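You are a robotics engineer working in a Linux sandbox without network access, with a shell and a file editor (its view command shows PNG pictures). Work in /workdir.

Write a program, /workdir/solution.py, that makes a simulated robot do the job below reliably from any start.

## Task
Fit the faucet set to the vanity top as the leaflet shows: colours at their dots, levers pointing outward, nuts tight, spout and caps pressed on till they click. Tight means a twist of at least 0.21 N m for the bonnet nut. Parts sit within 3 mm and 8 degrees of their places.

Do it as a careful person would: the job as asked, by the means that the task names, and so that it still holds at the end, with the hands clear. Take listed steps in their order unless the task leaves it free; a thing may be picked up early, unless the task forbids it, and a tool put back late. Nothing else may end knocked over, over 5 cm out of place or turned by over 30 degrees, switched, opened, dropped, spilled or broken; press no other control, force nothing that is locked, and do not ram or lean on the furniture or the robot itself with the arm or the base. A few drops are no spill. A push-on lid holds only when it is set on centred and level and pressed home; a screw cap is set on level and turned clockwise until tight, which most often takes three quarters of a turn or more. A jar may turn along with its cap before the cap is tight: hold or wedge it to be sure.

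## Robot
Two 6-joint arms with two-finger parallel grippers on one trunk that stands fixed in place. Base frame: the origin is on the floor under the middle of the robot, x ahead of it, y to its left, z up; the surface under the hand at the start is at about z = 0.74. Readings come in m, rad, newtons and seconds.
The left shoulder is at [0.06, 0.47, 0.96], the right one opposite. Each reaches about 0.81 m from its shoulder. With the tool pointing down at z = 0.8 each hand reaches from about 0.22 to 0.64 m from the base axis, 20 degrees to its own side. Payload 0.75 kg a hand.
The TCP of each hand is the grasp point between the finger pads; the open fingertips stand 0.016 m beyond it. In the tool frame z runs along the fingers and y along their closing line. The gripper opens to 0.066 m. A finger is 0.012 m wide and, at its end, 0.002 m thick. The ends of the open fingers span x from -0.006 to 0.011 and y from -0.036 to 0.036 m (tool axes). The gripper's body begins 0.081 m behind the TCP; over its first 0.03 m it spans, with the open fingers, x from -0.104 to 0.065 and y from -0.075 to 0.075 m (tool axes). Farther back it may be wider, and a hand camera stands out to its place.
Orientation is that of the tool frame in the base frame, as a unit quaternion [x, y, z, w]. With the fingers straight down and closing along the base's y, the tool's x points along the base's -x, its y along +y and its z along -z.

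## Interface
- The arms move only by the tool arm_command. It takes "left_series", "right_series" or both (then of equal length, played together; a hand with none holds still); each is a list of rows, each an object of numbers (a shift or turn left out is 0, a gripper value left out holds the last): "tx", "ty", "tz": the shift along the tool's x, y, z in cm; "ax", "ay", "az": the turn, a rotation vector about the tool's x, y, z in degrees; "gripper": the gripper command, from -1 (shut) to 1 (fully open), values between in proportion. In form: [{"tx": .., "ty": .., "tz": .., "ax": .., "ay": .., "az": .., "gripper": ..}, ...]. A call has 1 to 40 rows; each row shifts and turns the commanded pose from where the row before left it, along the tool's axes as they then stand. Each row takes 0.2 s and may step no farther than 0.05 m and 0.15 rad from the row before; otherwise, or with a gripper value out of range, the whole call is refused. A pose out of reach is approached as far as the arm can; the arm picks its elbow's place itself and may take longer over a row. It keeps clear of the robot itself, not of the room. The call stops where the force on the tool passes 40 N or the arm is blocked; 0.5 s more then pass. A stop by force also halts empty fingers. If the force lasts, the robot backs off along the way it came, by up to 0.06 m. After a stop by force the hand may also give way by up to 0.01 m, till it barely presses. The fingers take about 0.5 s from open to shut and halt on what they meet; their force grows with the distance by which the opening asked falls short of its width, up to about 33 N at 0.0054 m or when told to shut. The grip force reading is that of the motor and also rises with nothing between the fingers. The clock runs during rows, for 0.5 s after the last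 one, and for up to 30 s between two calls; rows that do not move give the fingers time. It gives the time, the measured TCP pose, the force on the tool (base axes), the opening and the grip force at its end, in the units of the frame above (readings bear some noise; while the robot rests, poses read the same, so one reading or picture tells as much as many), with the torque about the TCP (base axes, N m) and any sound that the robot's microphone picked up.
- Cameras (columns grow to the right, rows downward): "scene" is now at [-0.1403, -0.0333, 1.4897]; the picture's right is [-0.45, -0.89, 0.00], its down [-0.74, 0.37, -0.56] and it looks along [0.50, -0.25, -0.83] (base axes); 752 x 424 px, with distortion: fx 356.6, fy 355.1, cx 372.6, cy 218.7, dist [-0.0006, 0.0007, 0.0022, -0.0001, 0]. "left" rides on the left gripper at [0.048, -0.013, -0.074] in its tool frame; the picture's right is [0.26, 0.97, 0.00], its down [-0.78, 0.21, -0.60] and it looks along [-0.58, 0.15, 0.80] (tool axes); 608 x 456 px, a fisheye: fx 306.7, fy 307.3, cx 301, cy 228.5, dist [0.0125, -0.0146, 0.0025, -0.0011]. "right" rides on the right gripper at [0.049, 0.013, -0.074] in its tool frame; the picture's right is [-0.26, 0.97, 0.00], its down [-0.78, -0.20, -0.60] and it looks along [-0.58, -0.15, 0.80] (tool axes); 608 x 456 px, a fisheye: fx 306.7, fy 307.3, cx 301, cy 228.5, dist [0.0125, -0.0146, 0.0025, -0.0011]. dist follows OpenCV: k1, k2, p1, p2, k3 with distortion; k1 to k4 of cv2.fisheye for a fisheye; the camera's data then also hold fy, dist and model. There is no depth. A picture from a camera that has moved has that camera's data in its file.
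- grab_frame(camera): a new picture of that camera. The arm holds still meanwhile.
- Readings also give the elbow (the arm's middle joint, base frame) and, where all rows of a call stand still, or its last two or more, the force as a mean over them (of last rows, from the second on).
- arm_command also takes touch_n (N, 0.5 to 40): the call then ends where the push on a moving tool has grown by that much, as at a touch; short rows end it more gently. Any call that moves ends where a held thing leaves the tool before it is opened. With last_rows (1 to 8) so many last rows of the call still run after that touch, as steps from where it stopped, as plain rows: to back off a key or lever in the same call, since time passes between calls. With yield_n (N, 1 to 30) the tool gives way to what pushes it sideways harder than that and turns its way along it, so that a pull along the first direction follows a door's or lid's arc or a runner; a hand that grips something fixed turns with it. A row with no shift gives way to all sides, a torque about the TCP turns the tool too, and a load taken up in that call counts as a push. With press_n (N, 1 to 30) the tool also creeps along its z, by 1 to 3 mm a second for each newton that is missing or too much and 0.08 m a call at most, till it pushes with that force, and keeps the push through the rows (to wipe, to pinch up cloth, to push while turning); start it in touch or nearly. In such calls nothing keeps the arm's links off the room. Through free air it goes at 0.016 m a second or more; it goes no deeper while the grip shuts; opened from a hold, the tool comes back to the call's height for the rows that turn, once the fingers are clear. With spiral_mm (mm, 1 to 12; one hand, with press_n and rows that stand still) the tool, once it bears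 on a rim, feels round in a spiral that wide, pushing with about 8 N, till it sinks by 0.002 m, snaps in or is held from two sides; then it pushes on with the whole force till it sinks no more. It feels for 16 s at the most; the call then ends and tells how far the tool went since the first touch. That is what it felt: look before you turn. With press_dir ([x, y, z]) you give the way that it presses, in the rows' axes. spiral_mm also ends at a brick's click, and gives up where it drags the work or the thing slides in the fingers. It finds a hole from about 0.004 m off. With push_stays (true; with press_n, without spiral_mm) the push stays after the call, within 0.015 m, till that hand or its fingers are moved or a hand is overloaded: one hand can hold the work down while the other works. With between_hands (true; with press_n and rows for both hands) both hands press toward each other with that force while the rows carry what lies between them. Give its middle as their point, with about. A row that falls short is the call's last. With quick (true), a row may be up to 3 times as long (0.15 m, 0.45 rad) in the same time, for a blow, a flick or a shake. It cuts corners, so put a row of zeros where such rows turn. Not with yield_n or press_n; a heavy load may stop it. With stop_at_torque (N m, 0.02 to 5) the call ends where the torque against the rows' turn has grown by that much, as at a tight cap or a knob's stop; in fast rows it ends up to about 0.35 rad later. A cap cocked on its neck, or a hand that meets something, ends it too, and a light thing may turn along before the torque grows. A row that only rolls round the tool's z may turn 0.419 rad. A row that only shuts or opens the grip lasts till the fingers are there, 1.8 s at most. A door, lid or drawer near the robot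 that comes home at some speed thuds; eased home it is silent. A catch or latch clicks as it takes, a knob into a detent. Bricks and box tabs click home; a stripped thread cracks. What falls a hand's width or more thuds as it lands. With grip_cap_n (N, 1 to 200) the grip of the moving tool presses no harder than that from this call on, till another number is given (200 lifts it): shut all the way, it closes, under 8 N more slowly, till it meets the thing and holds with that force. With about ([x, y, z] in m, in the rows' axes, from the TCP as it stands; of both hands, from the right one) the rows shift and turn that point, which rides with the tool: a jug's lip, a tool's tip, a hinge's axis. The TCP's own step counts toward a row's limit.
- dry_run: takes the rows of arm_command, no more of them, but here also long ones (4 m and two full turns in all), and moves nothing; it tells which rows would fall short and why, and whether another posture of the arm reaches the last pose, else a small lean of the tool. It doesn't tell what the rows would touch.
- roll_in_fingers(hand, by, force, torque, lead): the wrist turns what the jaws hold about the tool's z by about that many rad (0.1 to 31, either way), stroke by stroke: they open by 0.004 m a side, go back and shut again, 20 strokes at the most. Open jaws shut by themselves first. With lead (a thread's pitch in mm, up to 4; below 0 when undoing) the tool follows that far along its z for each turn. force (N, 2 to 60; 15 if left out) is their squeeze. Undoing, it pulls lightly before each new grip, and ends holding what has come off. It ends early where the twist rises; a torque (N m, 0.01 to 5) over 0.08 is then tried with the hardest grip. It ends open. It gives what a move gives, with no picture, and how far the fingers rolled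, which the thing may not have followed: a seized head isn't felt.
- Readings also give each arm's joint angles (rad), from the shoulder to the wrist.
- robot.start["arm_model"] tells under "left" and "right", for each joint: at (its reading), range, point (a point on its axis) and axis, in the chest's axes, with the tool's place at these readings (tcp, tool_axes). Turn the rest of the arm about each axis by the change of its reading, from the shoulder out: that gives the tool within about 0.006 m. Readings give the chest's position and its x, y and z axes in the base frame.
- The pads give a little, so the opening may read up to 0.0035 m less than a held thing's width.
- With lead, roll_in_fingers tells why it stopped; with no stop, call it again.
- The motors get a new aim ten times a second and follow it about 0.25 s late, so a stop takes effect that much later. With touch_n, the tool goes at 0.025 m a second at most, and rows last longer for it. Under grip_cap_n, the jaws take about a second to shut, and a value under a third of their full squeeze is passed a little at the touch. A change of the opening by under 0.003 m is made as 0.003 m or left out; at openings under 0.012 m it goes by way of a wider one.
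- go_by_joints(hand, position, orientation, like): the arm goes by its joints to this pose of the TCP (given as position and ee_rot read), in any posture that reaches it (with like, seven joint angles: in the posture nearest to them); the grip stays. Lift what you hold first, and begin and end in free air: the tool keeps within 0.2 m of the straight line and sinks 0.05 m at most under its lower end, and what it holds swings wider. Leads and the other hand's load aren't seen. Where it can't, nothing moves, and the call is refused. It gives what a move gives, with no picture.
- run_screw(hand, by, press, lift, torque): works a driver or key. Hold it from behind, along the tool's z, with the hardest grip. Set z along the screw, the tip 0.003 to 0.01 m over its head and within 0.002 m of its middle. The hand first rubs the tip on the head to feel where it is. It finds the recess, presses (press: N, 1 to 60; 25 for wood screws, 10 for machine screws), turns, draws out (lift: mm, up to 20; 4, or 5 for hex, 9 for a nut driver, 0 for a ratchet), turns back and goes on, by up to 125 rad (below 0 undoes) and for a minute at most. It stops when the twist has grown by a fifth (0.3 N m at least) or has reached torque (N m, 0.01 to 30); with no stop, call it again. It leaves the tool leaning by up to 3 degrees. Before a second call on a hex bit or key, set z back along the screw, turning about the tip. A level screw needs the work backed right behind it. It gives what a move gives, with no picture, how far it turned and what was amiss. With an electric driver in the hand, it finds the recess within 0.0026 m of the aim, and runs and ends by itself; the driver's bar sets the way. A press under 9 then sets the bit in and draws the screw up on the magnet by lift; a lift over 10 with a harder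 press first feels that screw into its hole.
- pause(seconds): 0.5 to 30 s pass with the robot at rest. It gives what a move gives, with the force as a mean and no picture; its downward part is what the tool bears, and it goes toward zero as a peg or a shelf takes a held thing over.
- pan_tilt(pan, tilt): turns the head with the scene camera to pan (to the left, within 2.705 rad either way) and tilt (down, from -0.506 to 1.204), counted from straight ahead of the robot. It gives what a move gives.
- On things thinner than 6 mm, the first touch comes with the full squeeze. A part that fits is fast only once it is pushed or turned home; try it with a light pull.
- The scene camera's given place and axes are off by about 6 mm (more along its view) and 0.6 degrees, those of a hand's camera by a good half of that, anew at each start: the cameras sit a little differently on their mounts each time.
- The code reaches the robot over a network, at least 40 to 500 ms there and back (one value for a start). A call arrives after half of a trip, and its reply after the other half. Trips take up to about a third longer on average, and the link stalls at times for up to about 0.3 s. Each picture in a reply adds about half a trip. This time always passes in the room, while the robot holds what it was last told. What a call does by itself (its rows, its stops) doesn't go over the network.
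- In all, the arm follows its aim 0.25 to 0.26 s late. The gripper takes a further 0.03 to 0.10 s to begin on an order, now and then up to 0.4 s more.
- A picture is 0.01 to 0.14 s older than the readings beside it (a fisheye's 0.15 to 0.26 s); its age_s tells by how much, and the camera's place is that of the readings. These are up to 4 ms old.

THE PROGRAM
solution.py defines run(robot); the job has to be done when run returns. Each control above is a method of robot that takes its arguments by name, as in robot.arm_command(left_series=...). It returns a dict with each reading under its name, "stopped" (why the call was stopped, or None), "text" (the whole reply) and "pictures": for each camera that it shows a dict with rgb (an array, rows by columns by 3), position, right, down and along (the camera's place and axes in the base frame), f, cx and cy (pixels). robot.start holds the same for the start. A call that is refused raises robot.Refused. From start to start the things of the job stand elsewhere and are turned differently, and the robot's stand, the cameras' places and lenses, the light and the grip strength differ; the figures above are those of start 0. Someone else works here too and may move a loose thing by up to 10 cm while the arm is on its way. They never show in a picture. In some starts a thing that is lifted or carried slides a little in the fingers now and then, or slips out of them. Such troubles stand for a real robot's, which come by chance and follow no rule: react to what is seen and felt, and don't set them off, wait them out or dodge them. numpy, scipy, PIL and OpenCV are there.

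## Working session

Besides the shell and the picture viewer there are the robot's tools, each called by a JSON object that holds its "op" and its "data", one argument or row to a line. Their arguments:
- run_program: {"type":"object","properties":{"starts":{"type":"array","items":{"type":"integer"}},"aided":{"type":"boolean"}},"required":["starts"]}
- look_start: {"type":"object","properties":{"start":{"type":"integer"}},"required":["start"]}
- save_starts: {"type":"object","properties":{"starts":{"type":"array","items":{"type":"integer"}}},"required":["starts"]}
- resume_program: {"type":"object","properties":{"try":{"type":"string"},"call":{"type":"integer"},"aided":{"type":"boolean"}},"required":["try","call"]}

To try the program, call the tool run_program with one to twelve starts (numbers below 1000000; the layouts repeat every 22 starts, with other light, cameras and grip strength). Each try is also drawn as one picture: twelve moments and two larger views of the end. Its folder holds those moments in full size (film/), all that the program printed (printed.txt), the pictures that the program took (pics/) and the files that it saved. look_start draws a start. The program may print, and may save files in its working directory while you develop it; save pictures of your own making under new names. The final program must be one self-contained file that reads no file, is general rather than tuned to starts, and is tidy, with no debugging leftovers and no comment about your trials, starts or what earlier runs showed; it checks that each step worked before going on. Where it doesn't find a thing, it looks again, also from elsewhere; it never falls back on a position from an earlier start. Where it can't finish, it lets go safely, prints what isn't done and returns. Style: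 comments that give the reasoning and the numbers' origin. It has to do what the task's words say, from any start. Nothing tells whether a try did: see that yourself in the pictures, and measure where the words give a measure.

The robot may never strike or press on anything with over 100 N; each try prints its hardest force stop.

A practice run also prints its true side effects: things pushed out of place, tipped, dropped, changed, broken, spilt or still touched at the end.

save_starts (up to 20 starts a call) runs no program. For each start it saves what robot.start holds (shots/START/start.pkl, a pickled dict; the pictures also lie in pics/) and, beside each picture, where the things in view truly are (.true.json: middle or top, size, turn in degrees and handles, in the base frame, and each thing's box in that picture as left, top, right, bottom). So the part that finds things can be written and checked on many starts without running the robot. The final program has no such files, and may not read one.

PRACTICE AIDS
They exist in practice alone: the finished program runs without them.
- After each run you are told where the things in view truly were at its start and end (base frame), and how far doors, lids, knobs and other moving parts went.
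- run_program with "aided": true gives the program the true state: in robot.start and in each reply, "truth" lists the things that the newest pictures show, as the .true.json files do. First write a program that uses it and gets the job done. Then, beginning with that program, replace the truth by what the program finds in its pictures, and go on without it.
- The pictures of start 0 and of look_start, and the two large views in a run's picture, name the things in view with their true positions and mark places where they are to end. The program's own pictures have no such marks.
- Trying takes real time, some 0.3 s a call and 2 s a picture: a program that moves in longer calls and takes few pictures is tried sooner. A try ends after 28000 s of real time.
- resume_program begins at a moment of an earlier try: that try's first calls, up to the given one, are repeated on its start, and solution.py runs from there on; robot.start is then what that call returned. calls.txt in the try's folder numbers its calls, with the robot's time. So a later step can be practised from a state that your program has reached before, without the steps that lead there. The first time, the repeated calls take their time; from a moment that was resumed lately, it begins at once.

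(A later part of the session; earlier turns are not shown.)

```bash
cd /workdir; wc -l src/*; cat src/m_job.py
```

```text
    85 src/a_geom.py
   335 src/c_vision.py
   214 src/d_shapes.py
   311 src/e_arm.py
    64 src/f_room.py
   386 src/g_world.py
     6 src/head.txt
   246 src/k_plan.py
   448 src/m_job.py
    12 src/z_run.py
  2107 total
# ---------------------------------------------------------------- the job

def in_hand_doubt(held, pad, sway):
    """How a part may sit otherwise than thought: the fingers centre it between them, but it can
    slide along them, sway about their closing line and roll on their faces."""
    frame = held.inv @ Pose(pad)
    carry = block_diag(frame.R, frame.R)
    carry[:3, 3:] = np.cross(frame.p, frame.R.T).T
    loose = np.diag([1.5 * MM, 0.8 * MM, 1.5 * MM, 0.4 * DEG, sway, 0.7 * DEG]) ** 2
    return carry @ loose @ carry.T + spread(0, 0, yaw=3 * DEG)


class Job:
    def __init__(self, robot):
        self.robot = robot
        self.right, self.left = self.arms = Arm(robot, 'right'), Arm(robot, 'left')
        self.scene = Scene(self.arms)
        self.astray, self.misses = None, []
        self.origin = None   # the stop from which the part in hand was taken

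    # ---- getting about

    @staticmethod
    def rest_pose(arm):
        return Pose(arm.shoulder + (0.24, 0, 0.12), hand_axes(0))

    def other(self, arm):
        return self.left if arm is self.right else self.right

    def terrain(self, arm, part=None):
        """What stands in this arm's way: the other hand, and all things but the part."""
        other = self.other(arm)
        return self.scene.terrain([part, arm.load], [other.pose(body) for body in hand_bodies(other.opening)])

    def park(self, arm):
        if arm.load is None and norm(arm.pose.p - self.rest_pose(arm).p) > 0.05:
            arm.follow(route(arm, self.rest_pose(arm), self.terrain(arm)))

    def travel(self, arm, goal):
        # Where a part has just changed hands, the right one is on top and has to leave first.
        if arm is self.left or norm(self.left.pose.p - arm.pose.p) > 0.2:
            self.park(self.other(arm))
        arm.follow(route(arm, goal, self.terrain(arm)))
        self.park(self.other(arm))

    # ---- looking

    def overview(self, asides):
        """Looks down on the table from high up, each time from elsewhere, to find the vanity."""
        # Each view: its target's x and y, its distance, and the hand's yaw, tilt and lean.
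        tours = {self.right: [(0.48, -0.15, 0.42, -20, 0, 0), (0.42, -0.25, 0.45, -35, 0, 0),
                              (0.47, -0.33, 0.40, 20, 5, -15), (0.42, -0.4, 0.42, 50, 0, 0)],
                 self.left: [(0.3, 0, 0.36, 20, -15, 10), (0.38, -0.15, 0.42, -20, 0, 0), (0.42, -0.2, 0.45, 25, 0, 0)]}
        views, aside = [], next(asides)
        for arm, tour in tours.items():
            other, snaps = self.other(arm), []
            other.follow(other.sweep(other.q, other.reach(self.rest_pose(other))))
            arm.nudge(-arm.errors)
            for x, y, distance, *angles in tour:
                goal = viewpoint(arm, np.array([x, y + aside, TABLE]), distance, *np.multiply(angles, DEG))
                if goal:
                    arm.follow(arm.sweep(arm.q, arm.reach(goal)))
                snaps.append(arm.snap())
            arm.find_mount(snaps)
            views += [HandView(arm, *snap) for snap in snaps]
        self.scene.find_vanity(views)
        return views

    def survey(self):
        views = self.persist(self.overview, iter((0, 0.12, -0.1)), tries=3)
        # The parts lie on both sides of the vanity. Each view: its target in the vanity's frame, yaw and tilt.
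        tours = {self.left: [(-0.17, 0.24, 60, -24), (-0.24, 0.3, 30, -24), (-0.17, 0.36, 60, -24),
                             (-0.03, 0.42, 30, -24), (-0.03, 0.42, -30, -12)],
                 self.right: [(-0.03, -0.3, -60, -24), (-0.03, -0.24, -30, -24), (-0.17, -0.36, 0, -24),
                              (-0.17, -0.34, 60, -24), (-0.17, -0.44, 55, -24)]}
        closer = []
        for arm, tour in tours.items():
            for x, y, *angles in tour:
                goal = viewpoint(arm, self.scene.vanity.pose((x, y, TABLE - DECK)), 0.35, *np.multiply(angles, DEG))
                if goal:
                    self.persist(self.travel, arm, goal, tries=2)
                closer.append(arm.look())
                self.scene.sight_vanity(closer[-1])
        self.scene.learn_colours(views + closer)
        self.scene.find_leaflet(views)
        if not self.scene.find_parts(views + closer):
            self.persist(self.search_table, tries=2)

    def areas(self, near):
        """The middles of the patches into which the table falls, the nearest first."""
        middles = self.scene.vanity.pose(np.r_[box((-170, 60), both(290, 480), [-85]), box((-90, 90), [0], [-85])])
        return sorted(middles, key=lambda middle: norm(middle - near))

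    def look_round(self, target, distance, tilts=(-24, -5, 15)):
        """Views of a place from several sides, taken as they are asked for."""
        arm = min(self.arms, key=lambda arm: norm(target - arm.shoulder))
        terrain = self.scene.terrain()
        poses = lookouts(arm, target, distance, tilts, terrain)
        for pose in (poses + lookouts(arm, target, distance + 0.04, range(-30, 31, 15), terrain))[:3]:
            self.travel(arm, pose)
            if arm.opening < OPEN - 3 * MM:
                arm.open()
            view = arm.look()
            self.scene.sight_vanity(view)
            yield view

    def search_table(self):
        """Looks again, patch by patch, till the set is complete."""
        for middle in self.areas(self.right.shoulder):
            if self.scene.find_parts(list(self.look_round(middle, 0.3))):
                break

    def choose(self, kind, near):
        loose = [part for part in self.scene.parts if part.kind is kind and not part.fitted]
        if not loose:
            self.search_table()
            raise Trouble(f'the {kind.name} was not found')
        return min(loose, key=lambda part: norm(part.pose.p - near))

    def hunt(self, goal):
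        """Finds the part that has gone astray. It may also be back in its holder, or on its goal."""
        part, last = self.astray.part, self.astray.place
        # A lever jams on its peg or stem at any height, with its handle drooping and turned aside.
        skews = itertools.product(range(0, 13, 4), range(-30, 31, 6)) if part.kind is LEVER else [(0, 0)]
        seats = [Thing(part.kind, rest.pose.shifted(Z * up) @ Pose(R=about_z(yaw * DEG) @ about_y(droop * DEG)),
                       sunk=sunk - up, clear=rest.clear - up)
                 for droop, yaw in skews for rest, sunk in ((part, part.sunk), (goal, -1.0))
                 for up in np.arange(0, max(rest.clear, MM), 5 * MM)]
        for middle in [np.r_[last[:2], min(self.scene.terrain().height(last), DECK)]] + self.areas(last):
            found = self.scene.find_stray(part.kind, list(self.look_round(middle, 0.3)), middle, 0.17, seats)
            if found:
                views = list(self.look_round(found.middle, 0.17 + np.ptp(part.kind.points) / 2))
                found = self.scene.find_stray(part.kind, views, found.middle, 0.04, seats)
            if found:
                self.astray = None
                return self.scene.enter(views, found)
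        raise Trouble(f'the {part.kind.name} is nowhere to be seen')

    def look_in_hand(self, arm):
        """Measures how the part sits in the fingers. One view tells its tilt less well than the
        pose in which it was gripped, which therefore stands unless the part has plainly slid."""
        part, view = arm.load, arm.look()
        shape, pad = part.kind.shape, arm.grip.pad

        def fit(pose, sway):
            starts = [pose @ restart for restart in part.kind.restarts]
            return view.best_fit(shape, starts, in_hand_doubt(arm.held, pad, sway), pose)

        def merit(match):
            """The farther a part is to have slid (m) and swayed (rad), the better it has to fit."""
            slide = (gripped @ Pose(arm.held.inv(pad))).twist_to(match.pose @ Pose(arm.held.inv(pad)))
            return match.score - 4 * norm(slide[:3]) - 0.45 * norm(slide[3:]) + 0.07 * (match is unmoved)

        gripped = view.hand @ arm.held
        unmoved = fit(gripped, 0.4 * DEG)
        shifts = grid(20 * MM, 0.7 * MM, view.hand.R[:, 0], view.hand.R[:, 2])
        shifts = shifts[(shifts[:, 2] < 6 * MM) & (norm(shifts[:, :2]) < 5 * MM)]   # a slide goes mostly downward
        swayed = [view.hand @ arm.held.turned(turn(Y * angle * DEG), pad) for angle in (0, *both(6, 12, 20))]
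        best = max([unmoved] + [fit(view.slide(shape, pose, shifts), 3 * DEG) for pose in swayed], key=merit)
        trace('hand', view, part, best)
        if best.score > 0.35:
            arm.held = view.hand.inv @ best.pose
        view.cover(best.pose(part.kind.points))
        self.scene.sight_vanity(view)

    # ---- carrying

    def pick(self, part, carry):
        arm, grip, handed = carry.arm, carry.grip, self.left.load is part
        grasp = part.pose @ carry.grasp
        hover = grasp.shifted(Z * (min(part.points[:, 2].max() - grasp(grip.pad)[2], 30 * MM) + 25 * MM))
        terrain = self.scene.terrain([part])
        hover = hover.shifted(terrain.leeway(hover(hand_points(grip.gape))))
        roomy = terrain.headroom(hover(hand_points(OPEN)), 8 * MM) > 8 * MM
        arm.grip = grip
        arm.open(OPEN if roomy else grip.gape)
        self.travel(arm, hover)
        before, view = part.middle, arm.look()
        self.scene.unsettle(part, *(4 * MM, 4 * MM, 2 * DEG, 4 * DEG) * handed)
        for corners in fingers(FINGER_BLADE, self.left.opening) * handed:
            view.cover(self.left.pose(corners), 1)
        self.misses.append(grasp)
        if not self.scene.sight(view, part, 0.35) or norm(part.middle - before) > 12 * MM:
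            if handed:
                raise Trouble(f'the {part.kind.name} is not seen in the other hand')
            raise Astray(part, before, 'is not where it was')
        arm.open(grip.gape)
        arm.ease(part.pose @ carry.grasp, grip.pad)
        arm.relax()
        held, point = arm.pose.inv @ part.pose, carry.grasp(grip.pad)
        if norm(held(point) - grip.pad) > 4 * MM:
            raise Trouble(f'the fingers did not get down beside the {part.kind.name}')
        arm.shut(grip.force)
        trace('shut', arm, grip)
        if not max(grip.width - 4 * MM, grip.width / 2) < arm.opening < grip.width + 3 * MM:
            raise Trouble(f'the {part.kind.name} was missed')
        self.misses.pop()
        self.origin = self.origin if handed else Stop(part.pose, part.clear)
        # The fingers have centred the part and set it parallel to their faces.
        held = held.turned(swing(held.R @ grip.axis, held.R @ grip.axis * [1, 0, 1]), held(point))
        arm.load, arm.held = part, held.shifted(-Y * held(point)[1])
        if handed:
            self.release(self.left)
            self.left.move(self.left.pose @ Pose(-Z * 50 * MM))
        lifted = arm.pose.shifted(Z * max(35 * MM, part.clear + 12 * MM))
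        lifted = lifted.shifted(terrain.leeway(lifted(cloud_of(arm))) * (part.clear == 0))
        arm.move(lifted, 0.04)
        if arm.pose.p[2] < lifted.p[2] - 6 * MM:   # the arm sags under a heavy part
            arm.move(lifted, 0.04, steady=True)

    def poise(self, carry):
        """Brings the part's foot plumb over its place, just clear of it."""
        arm, above = carry.arm, carry.end.shifted(Z * (carry.stop.clear + 4 * MM))
        self.travel(arm, above.shifted(Z * 16 * MM) @ arm.held.inv)
        self.look_in_hand(arm)
        arm.ease(above @ arm.held.inv, arm.held.p)

    @staticmethod
    def lower(arm, place, gate, free):
        """Lets the part down in short steps until it bears, which is when the push exceeds the free
        one. It is steered till it is in its gate. Gives its foot's height over its place."""
        for _ in range(40):
            off = place - arm.pose(arm.held.p)
            height = -off[2]
            trace('lower', arm, off)
            if arm.push() > free + 2.2 or height < -4 * MM:
                break
            step = np.clip(0.6 * min(height, abs(height - gate)), 2.5 * MM, 6 * MM)
            arm.inch(-Z * step, 0.7 * off * (height > gate - 4 * MM), arm.held.p)
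        return height

    @staticmethod
    def release(arm):
        arm.load = None
        arm.relax()
        arm.open(arm.grip.gape)

    @staticmethod
    def withdraw(arm, part):
        arm.follow(ascent(arm, arm.q, part.points[:, 2].max() + 35 * MM)[1:])

    def set_down(self, carry):
        arm, part = carry.arm, carry.arm.load
        self.lower(arm, carry.end.p, 5 * MM, arm.free_push())
        part.put(Pose([*arm.pose(arm.held.p)[:2], carry.end.p[2]], carry.end.R))
        self.release(arm)
        self.withdraw(arm, part)

    def fetch(self, part, goal):
        """Brings the part over its goal in the right hand, by way of other stops if need be."""
        for _ in range(5):
            for arm in self.arms:
                if arm.load:
                    part.put(arm.pose @ arm.held)
            carry = Planner(self.scene, part, goal, self.misses).next_carry()
            if carry.arm.load is None:
                self.pick(part, carry)
            self.poise(carry)
            if carry.stop is goal:
                return carry
            if not carry.stop.aloft:
                self.set_down(carry)
        raise Trouble(f'the {part.kind.name} could not be brought over')

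    # ---- fitting

    @staticmethod
    def grip_nut(arm, stroke):
        """Turns the open hand back to the start of the stroke and grips there."""
        now = np.argmin([norm(arm.pose.twist_to(hand)[3:]) for hand in stroke])
        back = [hand.shifted(Z * 12 * MM) for hand in stroke[now::-1]]
        arm.follow(arm.line(arm.pose, back[0], 0.05) + [arm.reach(hand) for hand in back])
        arm.ease(stroke[0], NUT_GRIP.pad)
        arm.shut(HARDEST)
        if abs(arm.opening - NUT_GRIP.width) > 4 * MM:
            raise Trouble('the bonnet nut was missed')

    def tighten(self, nut, home):
        arm, foot = self.right, home.p + Z * 2 * MM   # halfway down its thread
        stroke, snug, turned = plan_strokes(arm, foot, self.scene.terrain([nut])), False, 0
        trace('strokes', len(stroke), np.arccos(-stroke[0].axis[2]) / DEG)
        arm.grip = NUT_GRIP
        arm.open(NUT_GRIP.gape)
        self.travel(arm, stroke[0].shifted(Z * 12 * MM))
        while turned < 6 * 360:   # the thread has some three turns
            self.grip_nut(arm, stroke)
            start, held, twists = arm.pose, arm.pose.inv(foot), []
            # The fingers slip and wander off a tight nut, so the turn goes in short pieces, and
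            # in very short ones from a fresh grip once the nut has met resistance.
            pieces = np.arange(1.5, 21, 1.5)[:, None] if snug else np.array_split(
                np.arange(1, len(stroke)) * 5, int(np.ceil(len(stroke) / 5 - 0.2)))
            aims = [arm.aim()]
            for angles in pieces:
                aims = aims[-1:] + [arm.chain.joints(start.turned(turn(-Z * angle * DEG), foot)) + BEARING
                                    for angle in angles]
                stopped = arm.drive(aims, stop_at_torque=1.0 if snug else 0.25)
                twists.append(arm.torque[2])
                wandered = norm((arm.pose(held) - foot)[:2]) > 3.5 * MM
                trace('turn', arm, foot - arm.pose(held))
                if stopped or wandered or (np.mean(twists[-3:]) > 0.38 if snug else twists[-1] > 0.22):
                    break
            else:
                stopped = wandered = False
            turned += angles[-1]
            arm.relax()
            arm.open(NUT_GRIP.gape)
            # The wrist's own friction, 0.04 N m, is in the reading.
            if snug and np.convolve(twists, np.ones(3) / 3).max() > TIGHT + 0.1:
                if not self.sits(nut, home):
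                    raise Trouble('the bonnet nut binds before it is down')
                return
            snug = bool(stopped or wandered or twists[-1] > 0.22)
        raise Trouble('the bonnet nut does not get tight')

    @staticmethod
    def wiggle(arm, place, radius, push):
        """Rubs the part round its place with a light push, until it sinks."""
        start, inward = arm.pose(arm.held.p), arm.bearing(place) + np.pi
        for angle in np.arange(6) * np.pi / 3:
            off = place + about_z(inward + angle)[:, 0] * radius - arm.pose(arm.held.p)
            arm.bear(np.clip(push - arm.push(), -2, 2), off, arm.held.p)
            trace('wiggle', arm, place - arm.pose(arm.held.p))
            if arm.pose(arm.held.p)[2] < start[2] - 2 * MM:
                break

    def set_on(self, carry):
        arm, part, place = carry.arm, carry.arm.load, carry.end.p
        for attempt in range(3):
            if attempt:
                self.poise(carry)   # it may have slid in the fingers
            free = arm.free_push()
            for radius in (0, 1.2 * MM, 2 * MM, 3 * MM):
                if radius:
                    self.wiggle(arm, place, radius, free + 3)
                height = self.lower(arm, place, FITS[part.kind].gate - FITS[part.kind].rest, free)
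                if height < 2.8 * MM:
                    return
        if height > carry.stop.clear - 10 * MM:
            raise Trouble(f'the {part.kind.name} does not go on')
        # It is on far enough not to fall. Let go, it may right itself, and it can be gripped afresh.
        part.put(arm.pose @ arm.held, clear=carry.stop.clear - height)
        self.release(arm)
        self.withdraw(arm, part)
        raise Astray(part, place, 'has jammed')

    @staticmethod
    def press(arm):
        arm.shut(HARDEST)
        start = arm.pose(arm.grip.pad)
        for _ in range(16):
            trace('press', arm, start - arm.pose(arm.grip.pad))
            if arm.clicked:
                return
            if arm.push() < 26:   # push fits take 24 N at the most
                arm.bear(3, 0.7 * (start - arm.pose(arm.grip.pad)), arm.grip.pad)
        raise Trouble(f'the {arm.load.kind.name} did not click')

    def sits(self, part, pose):
        """Looks whether the part has that pose."""
        part.pose, seen = pose, False
        self.scene.unsettle(part, 1.2 * MM, 5 * MM, 3 * DEG, 6 * DEG)
        for view in self.look_round(part.middle, 0.15 + part.kind.top / 2, tilts=(30,)):
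            if self.scene.sight(view, part):
                seen = True
                trace('sits', self, part, part.middle - pose(part.kind.middle), pose.twist_to(part.pose)[3:])
                if part.is_at(pose):
                    return True
        if not seen and not part.fitted:
            raise Astray(part, pose.p, 'is not seen in its place')
        return False

    def place(self, kind, home):
        """Sets a part of this kind on its place, and presses it home if it is a push fit."""
        arm, fit, pressed = self.right, FITS[kind], kind in (*CAPS, SPOUT)
        goal = Stop(home.shifted(Z * (fit.rest - fit.home)), fit.clear - fit.rest)
        part = self.hunt(goal) if self.astray else arm.load or self.left.load or self.choose(kind, home.p)
        if pressed or arm.load or not part.is_at(goal.pose):
            if not (pressed and arm.load and arm.clicked):
                self.set_on(self.fetch(part, goal))
            trace('down', self, part, home)
            if pressed:
                self.press(arm)
            part.put(home, sunk=-fit.home, clear=goal.clear)
            self.release(arm)
            self.withdraw(arm, part)
            if not pressed and not self.sits(part, goal.pose):
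                raise Trouble(f'the {kind.name} does not sit right')
        part.fitted = True
        return part

    # ---- keeping at it

    def recover(self):
        """Opens the fingers that hold nothing."""
        for arm in self.arms:
            if arm.grip and not arm.load and arm.opening < arm.grip.gape - 3 * MM:
                self.release(arm)

    def persist(self, action, *arguments, tries=9):
        for left in range(tries)[::-1]:
            try:
                self.recover()
                return action(*arguments)
            except (Trouble, self.robot.Refused, ValueError) as trouble:   # a fit to a poor view may be singular
                trace('FAIL', trouble)
                if isinstance(trouble, Astray):
                    self.astray, self.left.load, self.right.load = trouble, None, None
                    self.scene.parts.remove(trouble.part)
                if not left:
                    raise Trouble(trouble) from None
                print(f'Trying again, as {trouble}.')

    def put_back(self, arm):
        """Returns the part in hand to where it was taken from, or else to the nearest free place."""
        planner = Planner(self.scene, arm.load, self.origin, [])
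        held = [Carry(0.0, arm, arm.grip, arm.held.inv)]
        for stop in [self.origin] + planner.stops(arm):
            for carry in carries(arm.load.kind, held, stop, planner.terrain)[:not stop.aloft]:
                self.poise(carry)
                return self.set_down(carry)
        raise Trouble(f'there is no place for the {arm.load.kind.name}')

    def clear_hands(self):
        for arm, action in itertools.product(self.arms, (self.put_back, self.park)):
            try:
                if arm.load or action == self.park and self.scene.vanity:
                    self.recover()
                    action(arm)
            except (Trouble, self.robot.Refused) as trouble:
                print(f'The {arm.side} hand is not clear: {trouble}.')

    def fit(self, kind, place, yaw=0.0):
        home = self.scene.vanity.pose @ Pose(place + Z * FITS[kind].home, turn(Z * yaw))
        self.misses, self.right.clicked = [], False
        part = self.persist(self.place, kind, home)
        if kind is NUT:
            self.persist(self.tighten, part, home, tries=3)
        part.pose = home
        trace('done', self, part, home)


def steps(red_side):
    """The leaflet's steps in their order: a kind of part, its place and, if that matters, its heading."""
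    hot, cold = VALVES[red_side], VALVES[1 - red_side]
    return [(CARTRIDGES[0], hot), (CARTRIDGES[1], cold), (NUT, hot), (NUT, cold),
            (RING, cold), (RING, hot), (RING, SHANK), (SLEEVE, SHANK), (BELL, hot), (BELL, cold),
            (LEVER, hot, heading(hot)), (LEVER, cold, heading(cold)), (CAPS[0], hot), (CAPS[1], cold),
            (STOPPER, DRAIN), (PIN, GUIDE), (SPOUT, SHANK, heading(DRAIN))]
```

```bash
cd /workdir; cat src/d_shapes.py; cat src/z_run.py
```

```text
# ---------------------------------------------------------------- the things of the job

TABLE = 0.74
DECK = TABLE + 85 * MM
TIGHT = 0.21   # N m

# Places on the vanity top. Its frame has the origin at the foot of the spout's shank,
# x toward the back and y to the left.
SHANK = ORIGIN
VALVES = np.array([(0, 101.6, 0), (0, -101.6, 0)]) * MM
DOTS = np.array([(-11, 152.3, 0), (-11, -152.3, 0)]) * MM
GUIDE = np.array([39, 0, 0]) * MM
DRAIN = np.array([-118.5, 0, -50]) * MM
CORNERS = np.array([(51.8, 210.4, -2.5), (-228, 210.4, -2.5), (-228, -210.4, -2.5), (51.8, -210.4, -2.5)]) * MM


def box(xs, ys, zs):
    return np.array(list(itertools.product(xs, ys, zs))) * MM


def oblong(length, width, height):
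    return box((length / 2, -length / 2), (width / 2, -width / 2), [height])[[0, 2, 3, 1]]


def disc(radius, count):
    return circle(radius * MM, 0, np.arange(count) * 2 * np.pi / count)


def stub(bore, radius, height):
    return Lathe((bore, 0), (17.5, 0), (17.5, 2), (radius, 2), (radius, height), (bore, height))


DECK_MARKS = [(Slab(CORNERS), SHANK), (Wire(disc(8, 16)), DOTS[0]), (Wire(disc(8, 16)), DOTS[1])]
VANITY = Group(*DECK_MARKS, (Wire(disc(27, 36), disc(15.6, 24)), DRAIN), (stub(4.7, 7.75, 44), SHANK),
               (stub(8.8, 12, 28), VALVES[0]), (stub(8.8, 12, 28), VALVES[1]),
               (Lathe((5.5, 0), (6.7, 0), (6.7, 30), (5.5, 30)), GUIDE))

# The four rims round the basin: each one's top, and the foot of its sloping wall.
RIMS = [np.r_[box(*top, [0]), box(*foot, [-50])] for top, foot in (
    (((-50, 52), (-210, 210)), ([-76], (-210, 210))), (((-228, -207), (-210, 210)), ([-177], (-210, 210))),
    (((-228, 52), (133, 210)), ((-228, 52), [108])), (((-228, 52), (-210, -133)), ((-228, 52), [-108])))]
BASIN = box((-207, -50), (-133, 133), [-50])
# The leaflet is an A3 sheet that leans back on a prop. The robot's stand, with the arms' feet on it,
# overhangs the table.
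SHEET = np.array([(-66, 208, 2), (66, 208, 268), (66, -208, 268), (-66, -208, 2)]) * MM
LEAFLET = np.r_[box((-85, 100), (-220, 220), [0]), box((50, 80), (-220, 220), [280])]
STAND = [box((-300, 178), (-625, 625), (740, 860))] + [box((-20, 150), (y - 70, y + 70), [895]) for y in (470, -470)]

# Classes of colour. Odd is whatever differs from the ground round it.
CLOTH, BLACK, GREY, WHITE, WOOD, BRASS, RED, BLUE, ODD = (1 << bit for bit in range(9))


def band(radius, height):
    return disc(radius, 12)[0] + Z * height * MM


OVER = (1e-6, 0, 1)   # upside down


class Kind:
    """A sort of part. Its origin is on its axis, at its foot. The looks are pairs of colours and
    of the points on and beside it that have them. It falls with one of some directions down.
    Where glints pass for edges, a fit is begun from several headings (degrees)."""

    def __init__(self, name, shape, looks=(), falls=(), round_=True, holds=(), headings=(0,)):
        self.name, self.shape, self.falls, self.round, self.holds = name, shape, falls, round_, holds
        self.restarts = [Pose(R=turn(Z * angle * DEG)) for angle in headings]
        self.looks = [*looks] + [(kind.looks[-1][0], seat(kind.looks[-1][1])) for kind, seat, _ in holds]
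        self.points = shape.hull()
        self.radius, self.top = self.points[:, 1:].max(0)
        self.middle = (self.points.min(0) + self.points.max(0)) / 2

    def resting(self, down, yaw):
        """Its pose on level ground, with its middle over the origin."""
        R = turn(Z * yaw) @ swing(unit(down), -Z)
        return Pose(-np.r_[R[:2] @ self.middle, (self.points @ R[2]).min()], R)

    def postures(self, downs, step):
        return [self.resting(down, yaw * DEG) for down in downs
                for yaw in range(0, 1 if self.round and norm(down[:2]) < 0.1 else 360, step)]


# The sections are measured in close-ups of the parts.
CARTRIDGE_SHAPE = Lathe((0, 0), (8.2, 0), (8.2, 7), (8.2, 22.8), (10.5, 22.8), (10.5, 26.2), (6.5, 26.2),
                        (6.5, 31.7), (6.5, 44), (4.45, 45.3), (4.45, 71.1), (3.2, 73), (0, 73))
CAP_SHAPE = Lathe((4.8, 0), (9.05, 0), (9.05, 10.5), (7.15, 13.5), (0, 13.5), (0, 9), (4.8, 9))
CARTRIDGES = [Kind(f'{name} cartridge', CARTRIDGE_SHAPE, [(colour, band(3, 38))], [(1, 0, 0.12), (1, 0, -0.1)])
              for name, colour in (('red', RED), ('blue', BLUE))]
CAPS = [Kind(f'{name} cap', CAP_SHAPE, [(colour, band(4, 9)), (CLOTH, band(20, 0))], [X, OVER])
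        for name, colour in (('red', RED), ('blue', BLUE))]
NUT = Kind('bonnet nut', Lathe((12.5, 0), (16.1, 0), (16.1, 17.6), (7, 17.9), (7, 16), (12.5, 16)),
           [(BRASS, band(11, 15)), (CLOTH, band(28, 0))], [X, OVER])
RING = Kind('base ring', Lathe((18.3, 0), (26.55, 0), (26.55, 7.4), (18.3, 7.4)),
            [(BLACK, band(22.5, 6)), (CLOTH, band(8, 0)), (CLOTH, band(36, 0))])
SLEEVE = Kind('seal sleeve', Lathe((8.8, 0), (12.1, 0), (12.1, 17), (8.8, 17)),
              [(WHITE, band(10.5, 15)), (CLOTH, band(24, 0))], [X])
BELL = Kind('handle bell', Lathe((22, 0), (25.6, 0), (25.6, 8.9), (23.7, 11), (21.6, 16), (20.2, 28), (17.6, 35),
                                 (13.6, 40), (11.9, 44), (11.9, 46), (6.9, 46), (6.9, 41), (17, 28)),
            [(GREY | WHITE, band(9.5, 45)), (BLACK | CLOTH, band(2, 45)), (CLOTH, band(38, 0))],
            [(1, 0, 0.29), OVER])
STOPPER = Kind('drain stopper', Lathe((0, 0), (15, 0), (15, 19.5), (6.8, 19.5), (6.8, 30.4), (17.5, 30.4),
                                      (17.5, 33.7), (19.2, 33.7), (19.2, 41.5), (16.6, 44.9), (0, 44.9)),
               [(GREY | WHITE, band(13, 45)), (GREY | WHITE, band(2, 45)), (CLOTH, band(38, 0))],
               [(1, 0, -0.12), OVER])
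PIN = Kind('lift pin', Lathe((0, 0), (2.5, 0), (2.5, 73.9), (6.5, 73.9), (6.5, 86), (4.5, 88), (0, 88)),
           [(GREY | WHITE, band(2, 81))], [(1, 0, -0.055)])
LEVER = Kind('lever', Group((Lathe((4.85, 0), (11.85, 0), (11.85, 14.3), (11.15, 15.8), (4.85, 15.8)), ORIGIN),
                            (Tube((12, 9.4, 5.5, 7), (30, 10.5, 5.1, 6), (50, 11, 4.6, 6.6), (68, 8.3, 4.7, 7.2)),
                             ORIGIN),
                            (Wire(circle(7 * MM, 7.9 * MM, np.linspace(-1.2, 1.2, 14))), X * 66.8 * MM)),
             [(GREY | WHITE, band(8, 15)), (GREY | WHITE, box(range(20, 70, 5), [0], [12]))],
             [(0.085, 1, 0), (0.085, -1, 0), OVER], round_=False, headings=range(-8, 9, 2))
SPOUT = Kind('spout', Group((Lathe((0, 0), (25.5, 0), (25.5, 7), (21.7, 11), (19.6, 16), (17.3, 35), (14.6, 60),
                                   (14.1, 83), (9, 90), (4, 93), (0, 93.5)), ORIGIN),
                            (Tube((0, 83, 14.1, 14.1), (8, 107.5, 13.5, 13.5), (27.5, 122.2, 13, 13),
                                  (51.6, 125.3, 12.6, 12.6), (74.3, 116.5, 12.1, 12.1), (88.5, 96.2, 11.9, 11.9)),
                             ORIGIN)),
             [(GREY | WHITE, box(range(25, 70, 5), [0], [126]))], [(0.04, 1, 0.11), (0.04, -1, 0.11)], round_=False)
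# The holders: which parts come on them, where, and how deep their holes or high their pegs are.
BLOCK = Kind('drilled block', Slab(oblong(180, 60, 28)), [(WOOD, box(range(-80, 81, 20), (-22, 22), [27]))],
             round_=False, holds=[(kind, Pose((x * MM, 0, 5.7 * MM)), 22 * MM)
                                  for kind, x in ((CARTRIDGES[0], -60), (PIN, 0), (CARTRIDGES[1], 60))])
BOARD = Kind('peg board', Slab(oblong(190, 140, 17.5)), [(WOOD, box(range(-84, 85, 21), (-60, 0, 60), [18]))],
             round_=False, holds=[(LEVER, Pose(np.array([-70, y, 18]) * MM), 20 * MM) for y in (-40, 40)]
             + [(SPOUT, Pose(np.array([60, 40, 18]) * MM, turn(-Z * np.pi / 2)), 40 * MM)])
INVENTORY = {BOARD: 1, BLOCK: 1, CAPS[0]: 1, CAPS[1]: 1, NUT: 2, SLEEVE: 1, BELL: 2, STOPPER: 1, RING: 3}

OPEN = 66 * MM
HARDEST = 200   # the grip cap that leaves the full squeeze


class Grip:
    """How a round stretch of a part is gripped: at what height and width (mm), with what squeeze
    (N), how far beyond and before the TCP (mm), and at which angles of the hand to the part (degrees).
    A rough grip only serves to set the part down elsewhere."""

    def __init__(self, height, width, force, depth, before=4, cost=0.0, rough=False, aside=0.0, axis=Z, play=16,
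                 yaws=(0,), tilts=range(-48, 49, 8), leans=(0,)):
        self.point, self.axis, self.width, self.force = np.array([aside, 0, height]) * MM, axis, width * MM, force
        self.pad, self.gape = np.array([before, 0, depth]) * MM, min((width + play) * MM, OPEN)
        self.cost, self.rough = cost, rough
        self.angles = np.array(list(itertools.product(yaws, tilts, leans))) * DEG

    def grasp(self, *angles):
        """The hand's pose in the frame of the part."""
        R = hand_axes(*angles)
        return Pose(self.point - R @ self.pad, R)

    def grasps(self, kind):
        """All grasps in which the part keeps short of the hand's body."""
        grasps = (self.grasp(*angles) for angles in self.angles)
        return [grasp for grasp in grasps if grasp.inv(kind.points)[:, 2].min() > -62 * MM]


def both(*angles):
    return [*angles] + [-angle for angle in angles]


def makeshifts(width, force, upper, lower):
    """Grips with the very tips: near the top of a part that lies or is hemmed in, and near the
    foot of one that is upside down."""
    return [Grip(upper, width, force, 13.5, cost=1.5),
            Grip(upper, width, force, 12.5, cost=4, rough=True, play=10, tilts=(0, *both(20, 35, 45), 55),
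                 leans=(0, *both(8, 16))),
            Grip(lower, width, force, 13, cost=4, rough=True, tilts=both(124, 135, 146))]


def astride(height, width, force, depth=14.5, **more):
    """Grips that serve to lay a fallen part elsewhere: wide and askew, or narrow."""
    more.update(cost=4, rough=True, tilts=both(*range(30, 151, 15)))
    return [Grip(height, width, force, depth, leans=(0, *both(25)), **more),
            Grip(height, width, force, depth, play=8, **more)]


# The squeeze is no harder than the weight asks for: hard fingers flick away what slips from
# them. Ring and sleeve are rubber and have to stay round. The spout hangs from its neck.
NUT_GRIP = Grip(10, 32.2, 10, 9)
STEEP = (-56, -48, 48, 56, 64, 70)   # to stand up what lies
HANDLE = dict(aside=26, axis=X, yaws=(0, 180), tilts=(-16, 0, 16))
GRIPS = {**dict.fromkeys(CARTRIDGES, [Grip(41, 13, 14, 10.5), Grip(58, 8.8, 20, 9, cost=1),
                                      Grip(58, 8.8, 25, 14, cost=3, tilts=STEEP), *astride(15, 16.4, 16)]),
         NUT: [NUT_GRIP, *makeshifts(32.2, 10, 12, 8)],
         RING: [Grip(5.2, 52.8, 4.5, 13, tilts=(0,)),   # tilted fingers take it with their low corners
                Grip(5.2, 52.8, 4.5, 13.5, before=-1, tilts=range(-40, 0, 8)),
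                Grip(5.2, 52.8, 4.5, 13.5, before=8, tilts=range(8, 49, 8)),
                Grip(5.2, 8.2, 10, 13, cost=4, rough=True, aside=22.4, yaws=both(90), play=10, leans=(0, -12, 12))],
         SLEEVE: [Grip(11, 24.2, 6, 12), *makeshifts(24.2, 6, 11, 6)],
         BELL: [Grip(22, 42.5, 14, 10), *makeshifts(42.5, 14, 24, 22)[:2], makeshifts(51, 14, 5, 5)[2]],
         LEVER: [Grip(9, 23.6, 20, 11, yaws=(0, 180)), Grip(9, 23.6, 20, 11, cost=0.5, yaws=both(15, 30, 150, 165)),
                 Grip(10.3, 12, 25, 12, play=11, leans=both(20, 28), **HANDLE),
                 Grip(10.3, 12, 25, 14, cost=4, rough=True, play=8, leans=both(45, 90, 135), **HANDLE),
                 makeshifts(23.6, 20, 9, 7)[2]],
         **dict.fromkeys(CAPS, [Grip(8, 18, 8, 12), *makeshifts(18, 8, 8, 5)]),
         STOPPER: [Grip(38, 38, 12, 12), *makeshifts(38, 12, 38, 38)[:2], makeshifts(30, 14, 10, 10)[2]],
         PIN: [Grip(80, 13, 12, 9), Grip(80, 13, 12, 13.5, cost=3, play=10, tilts=STEEP), *astride(80, 13, 12)],
         SPOUT: [Grip(108, 27, HARDEST, 2, aside=8, yaws=(0, 180)),
                 Grip(72, 28.5, HARDEST, 9, cost=4, yaws=both(90), tilts=both(32, 40, 48, 56)),
                 *astride(66, 28.7, HARDEST, 9, yaws=both(90, 65, 115))]}
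# The pin can't stand by itself, so it changes hands; the left one then holds it by its rod.
PASSING = [Grip(height, 4.9, 12, 8, cost=(height - 40) / 8, tilts=STEEP) for height in (40, 48)]


class Fit:
    """Heights (mm) of a part's foot over its place: when it is home, when it is only set on,
    when the close fit begins, and when it is clear of all that stands there."""

    def __init__(self, *heights):
        self.home, self.rest, self.gate, self.clear = np.array(heights) * MM


FITS = {**dict.fromkeys(CARTRIDGES, Fit(5.5, 5.5, 28, 28)), NUT: Fit(19, 24, 35, 79), RING: Fit(0, 0, 3, 79),
        SLEEVE: Fit(4.5, 4.5, 44, 44), BELL: Fit(8, 8, 10, 79), LEVER: Fit(54, 54, 79, 79),
        **dict.fromkeys(CAPS, Fit(70.3, 71.5, 79, 79)), STOPPER: Fit(-27.5, -27.5, 0, 0), PIN: Fit(0, 0, 30, 30),
        SPOUT: Fit(7, 12, 44, 44)}
def run(robot):
    job, todo = Job(robot), steps(0)
    try:
        job.survey()
        todo = steps(job.scene.red_side)
        while todo:
            job.fit(*todo[0])
            todo.pop(0)
        print('The faucet set is fitted.')
    except Trouble as trouble:
        print(f'Stopped, as {trouble}. Not fitted:', ', '.join(kind.name for kind, *_ in todo))
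    job.clear_hands()
```

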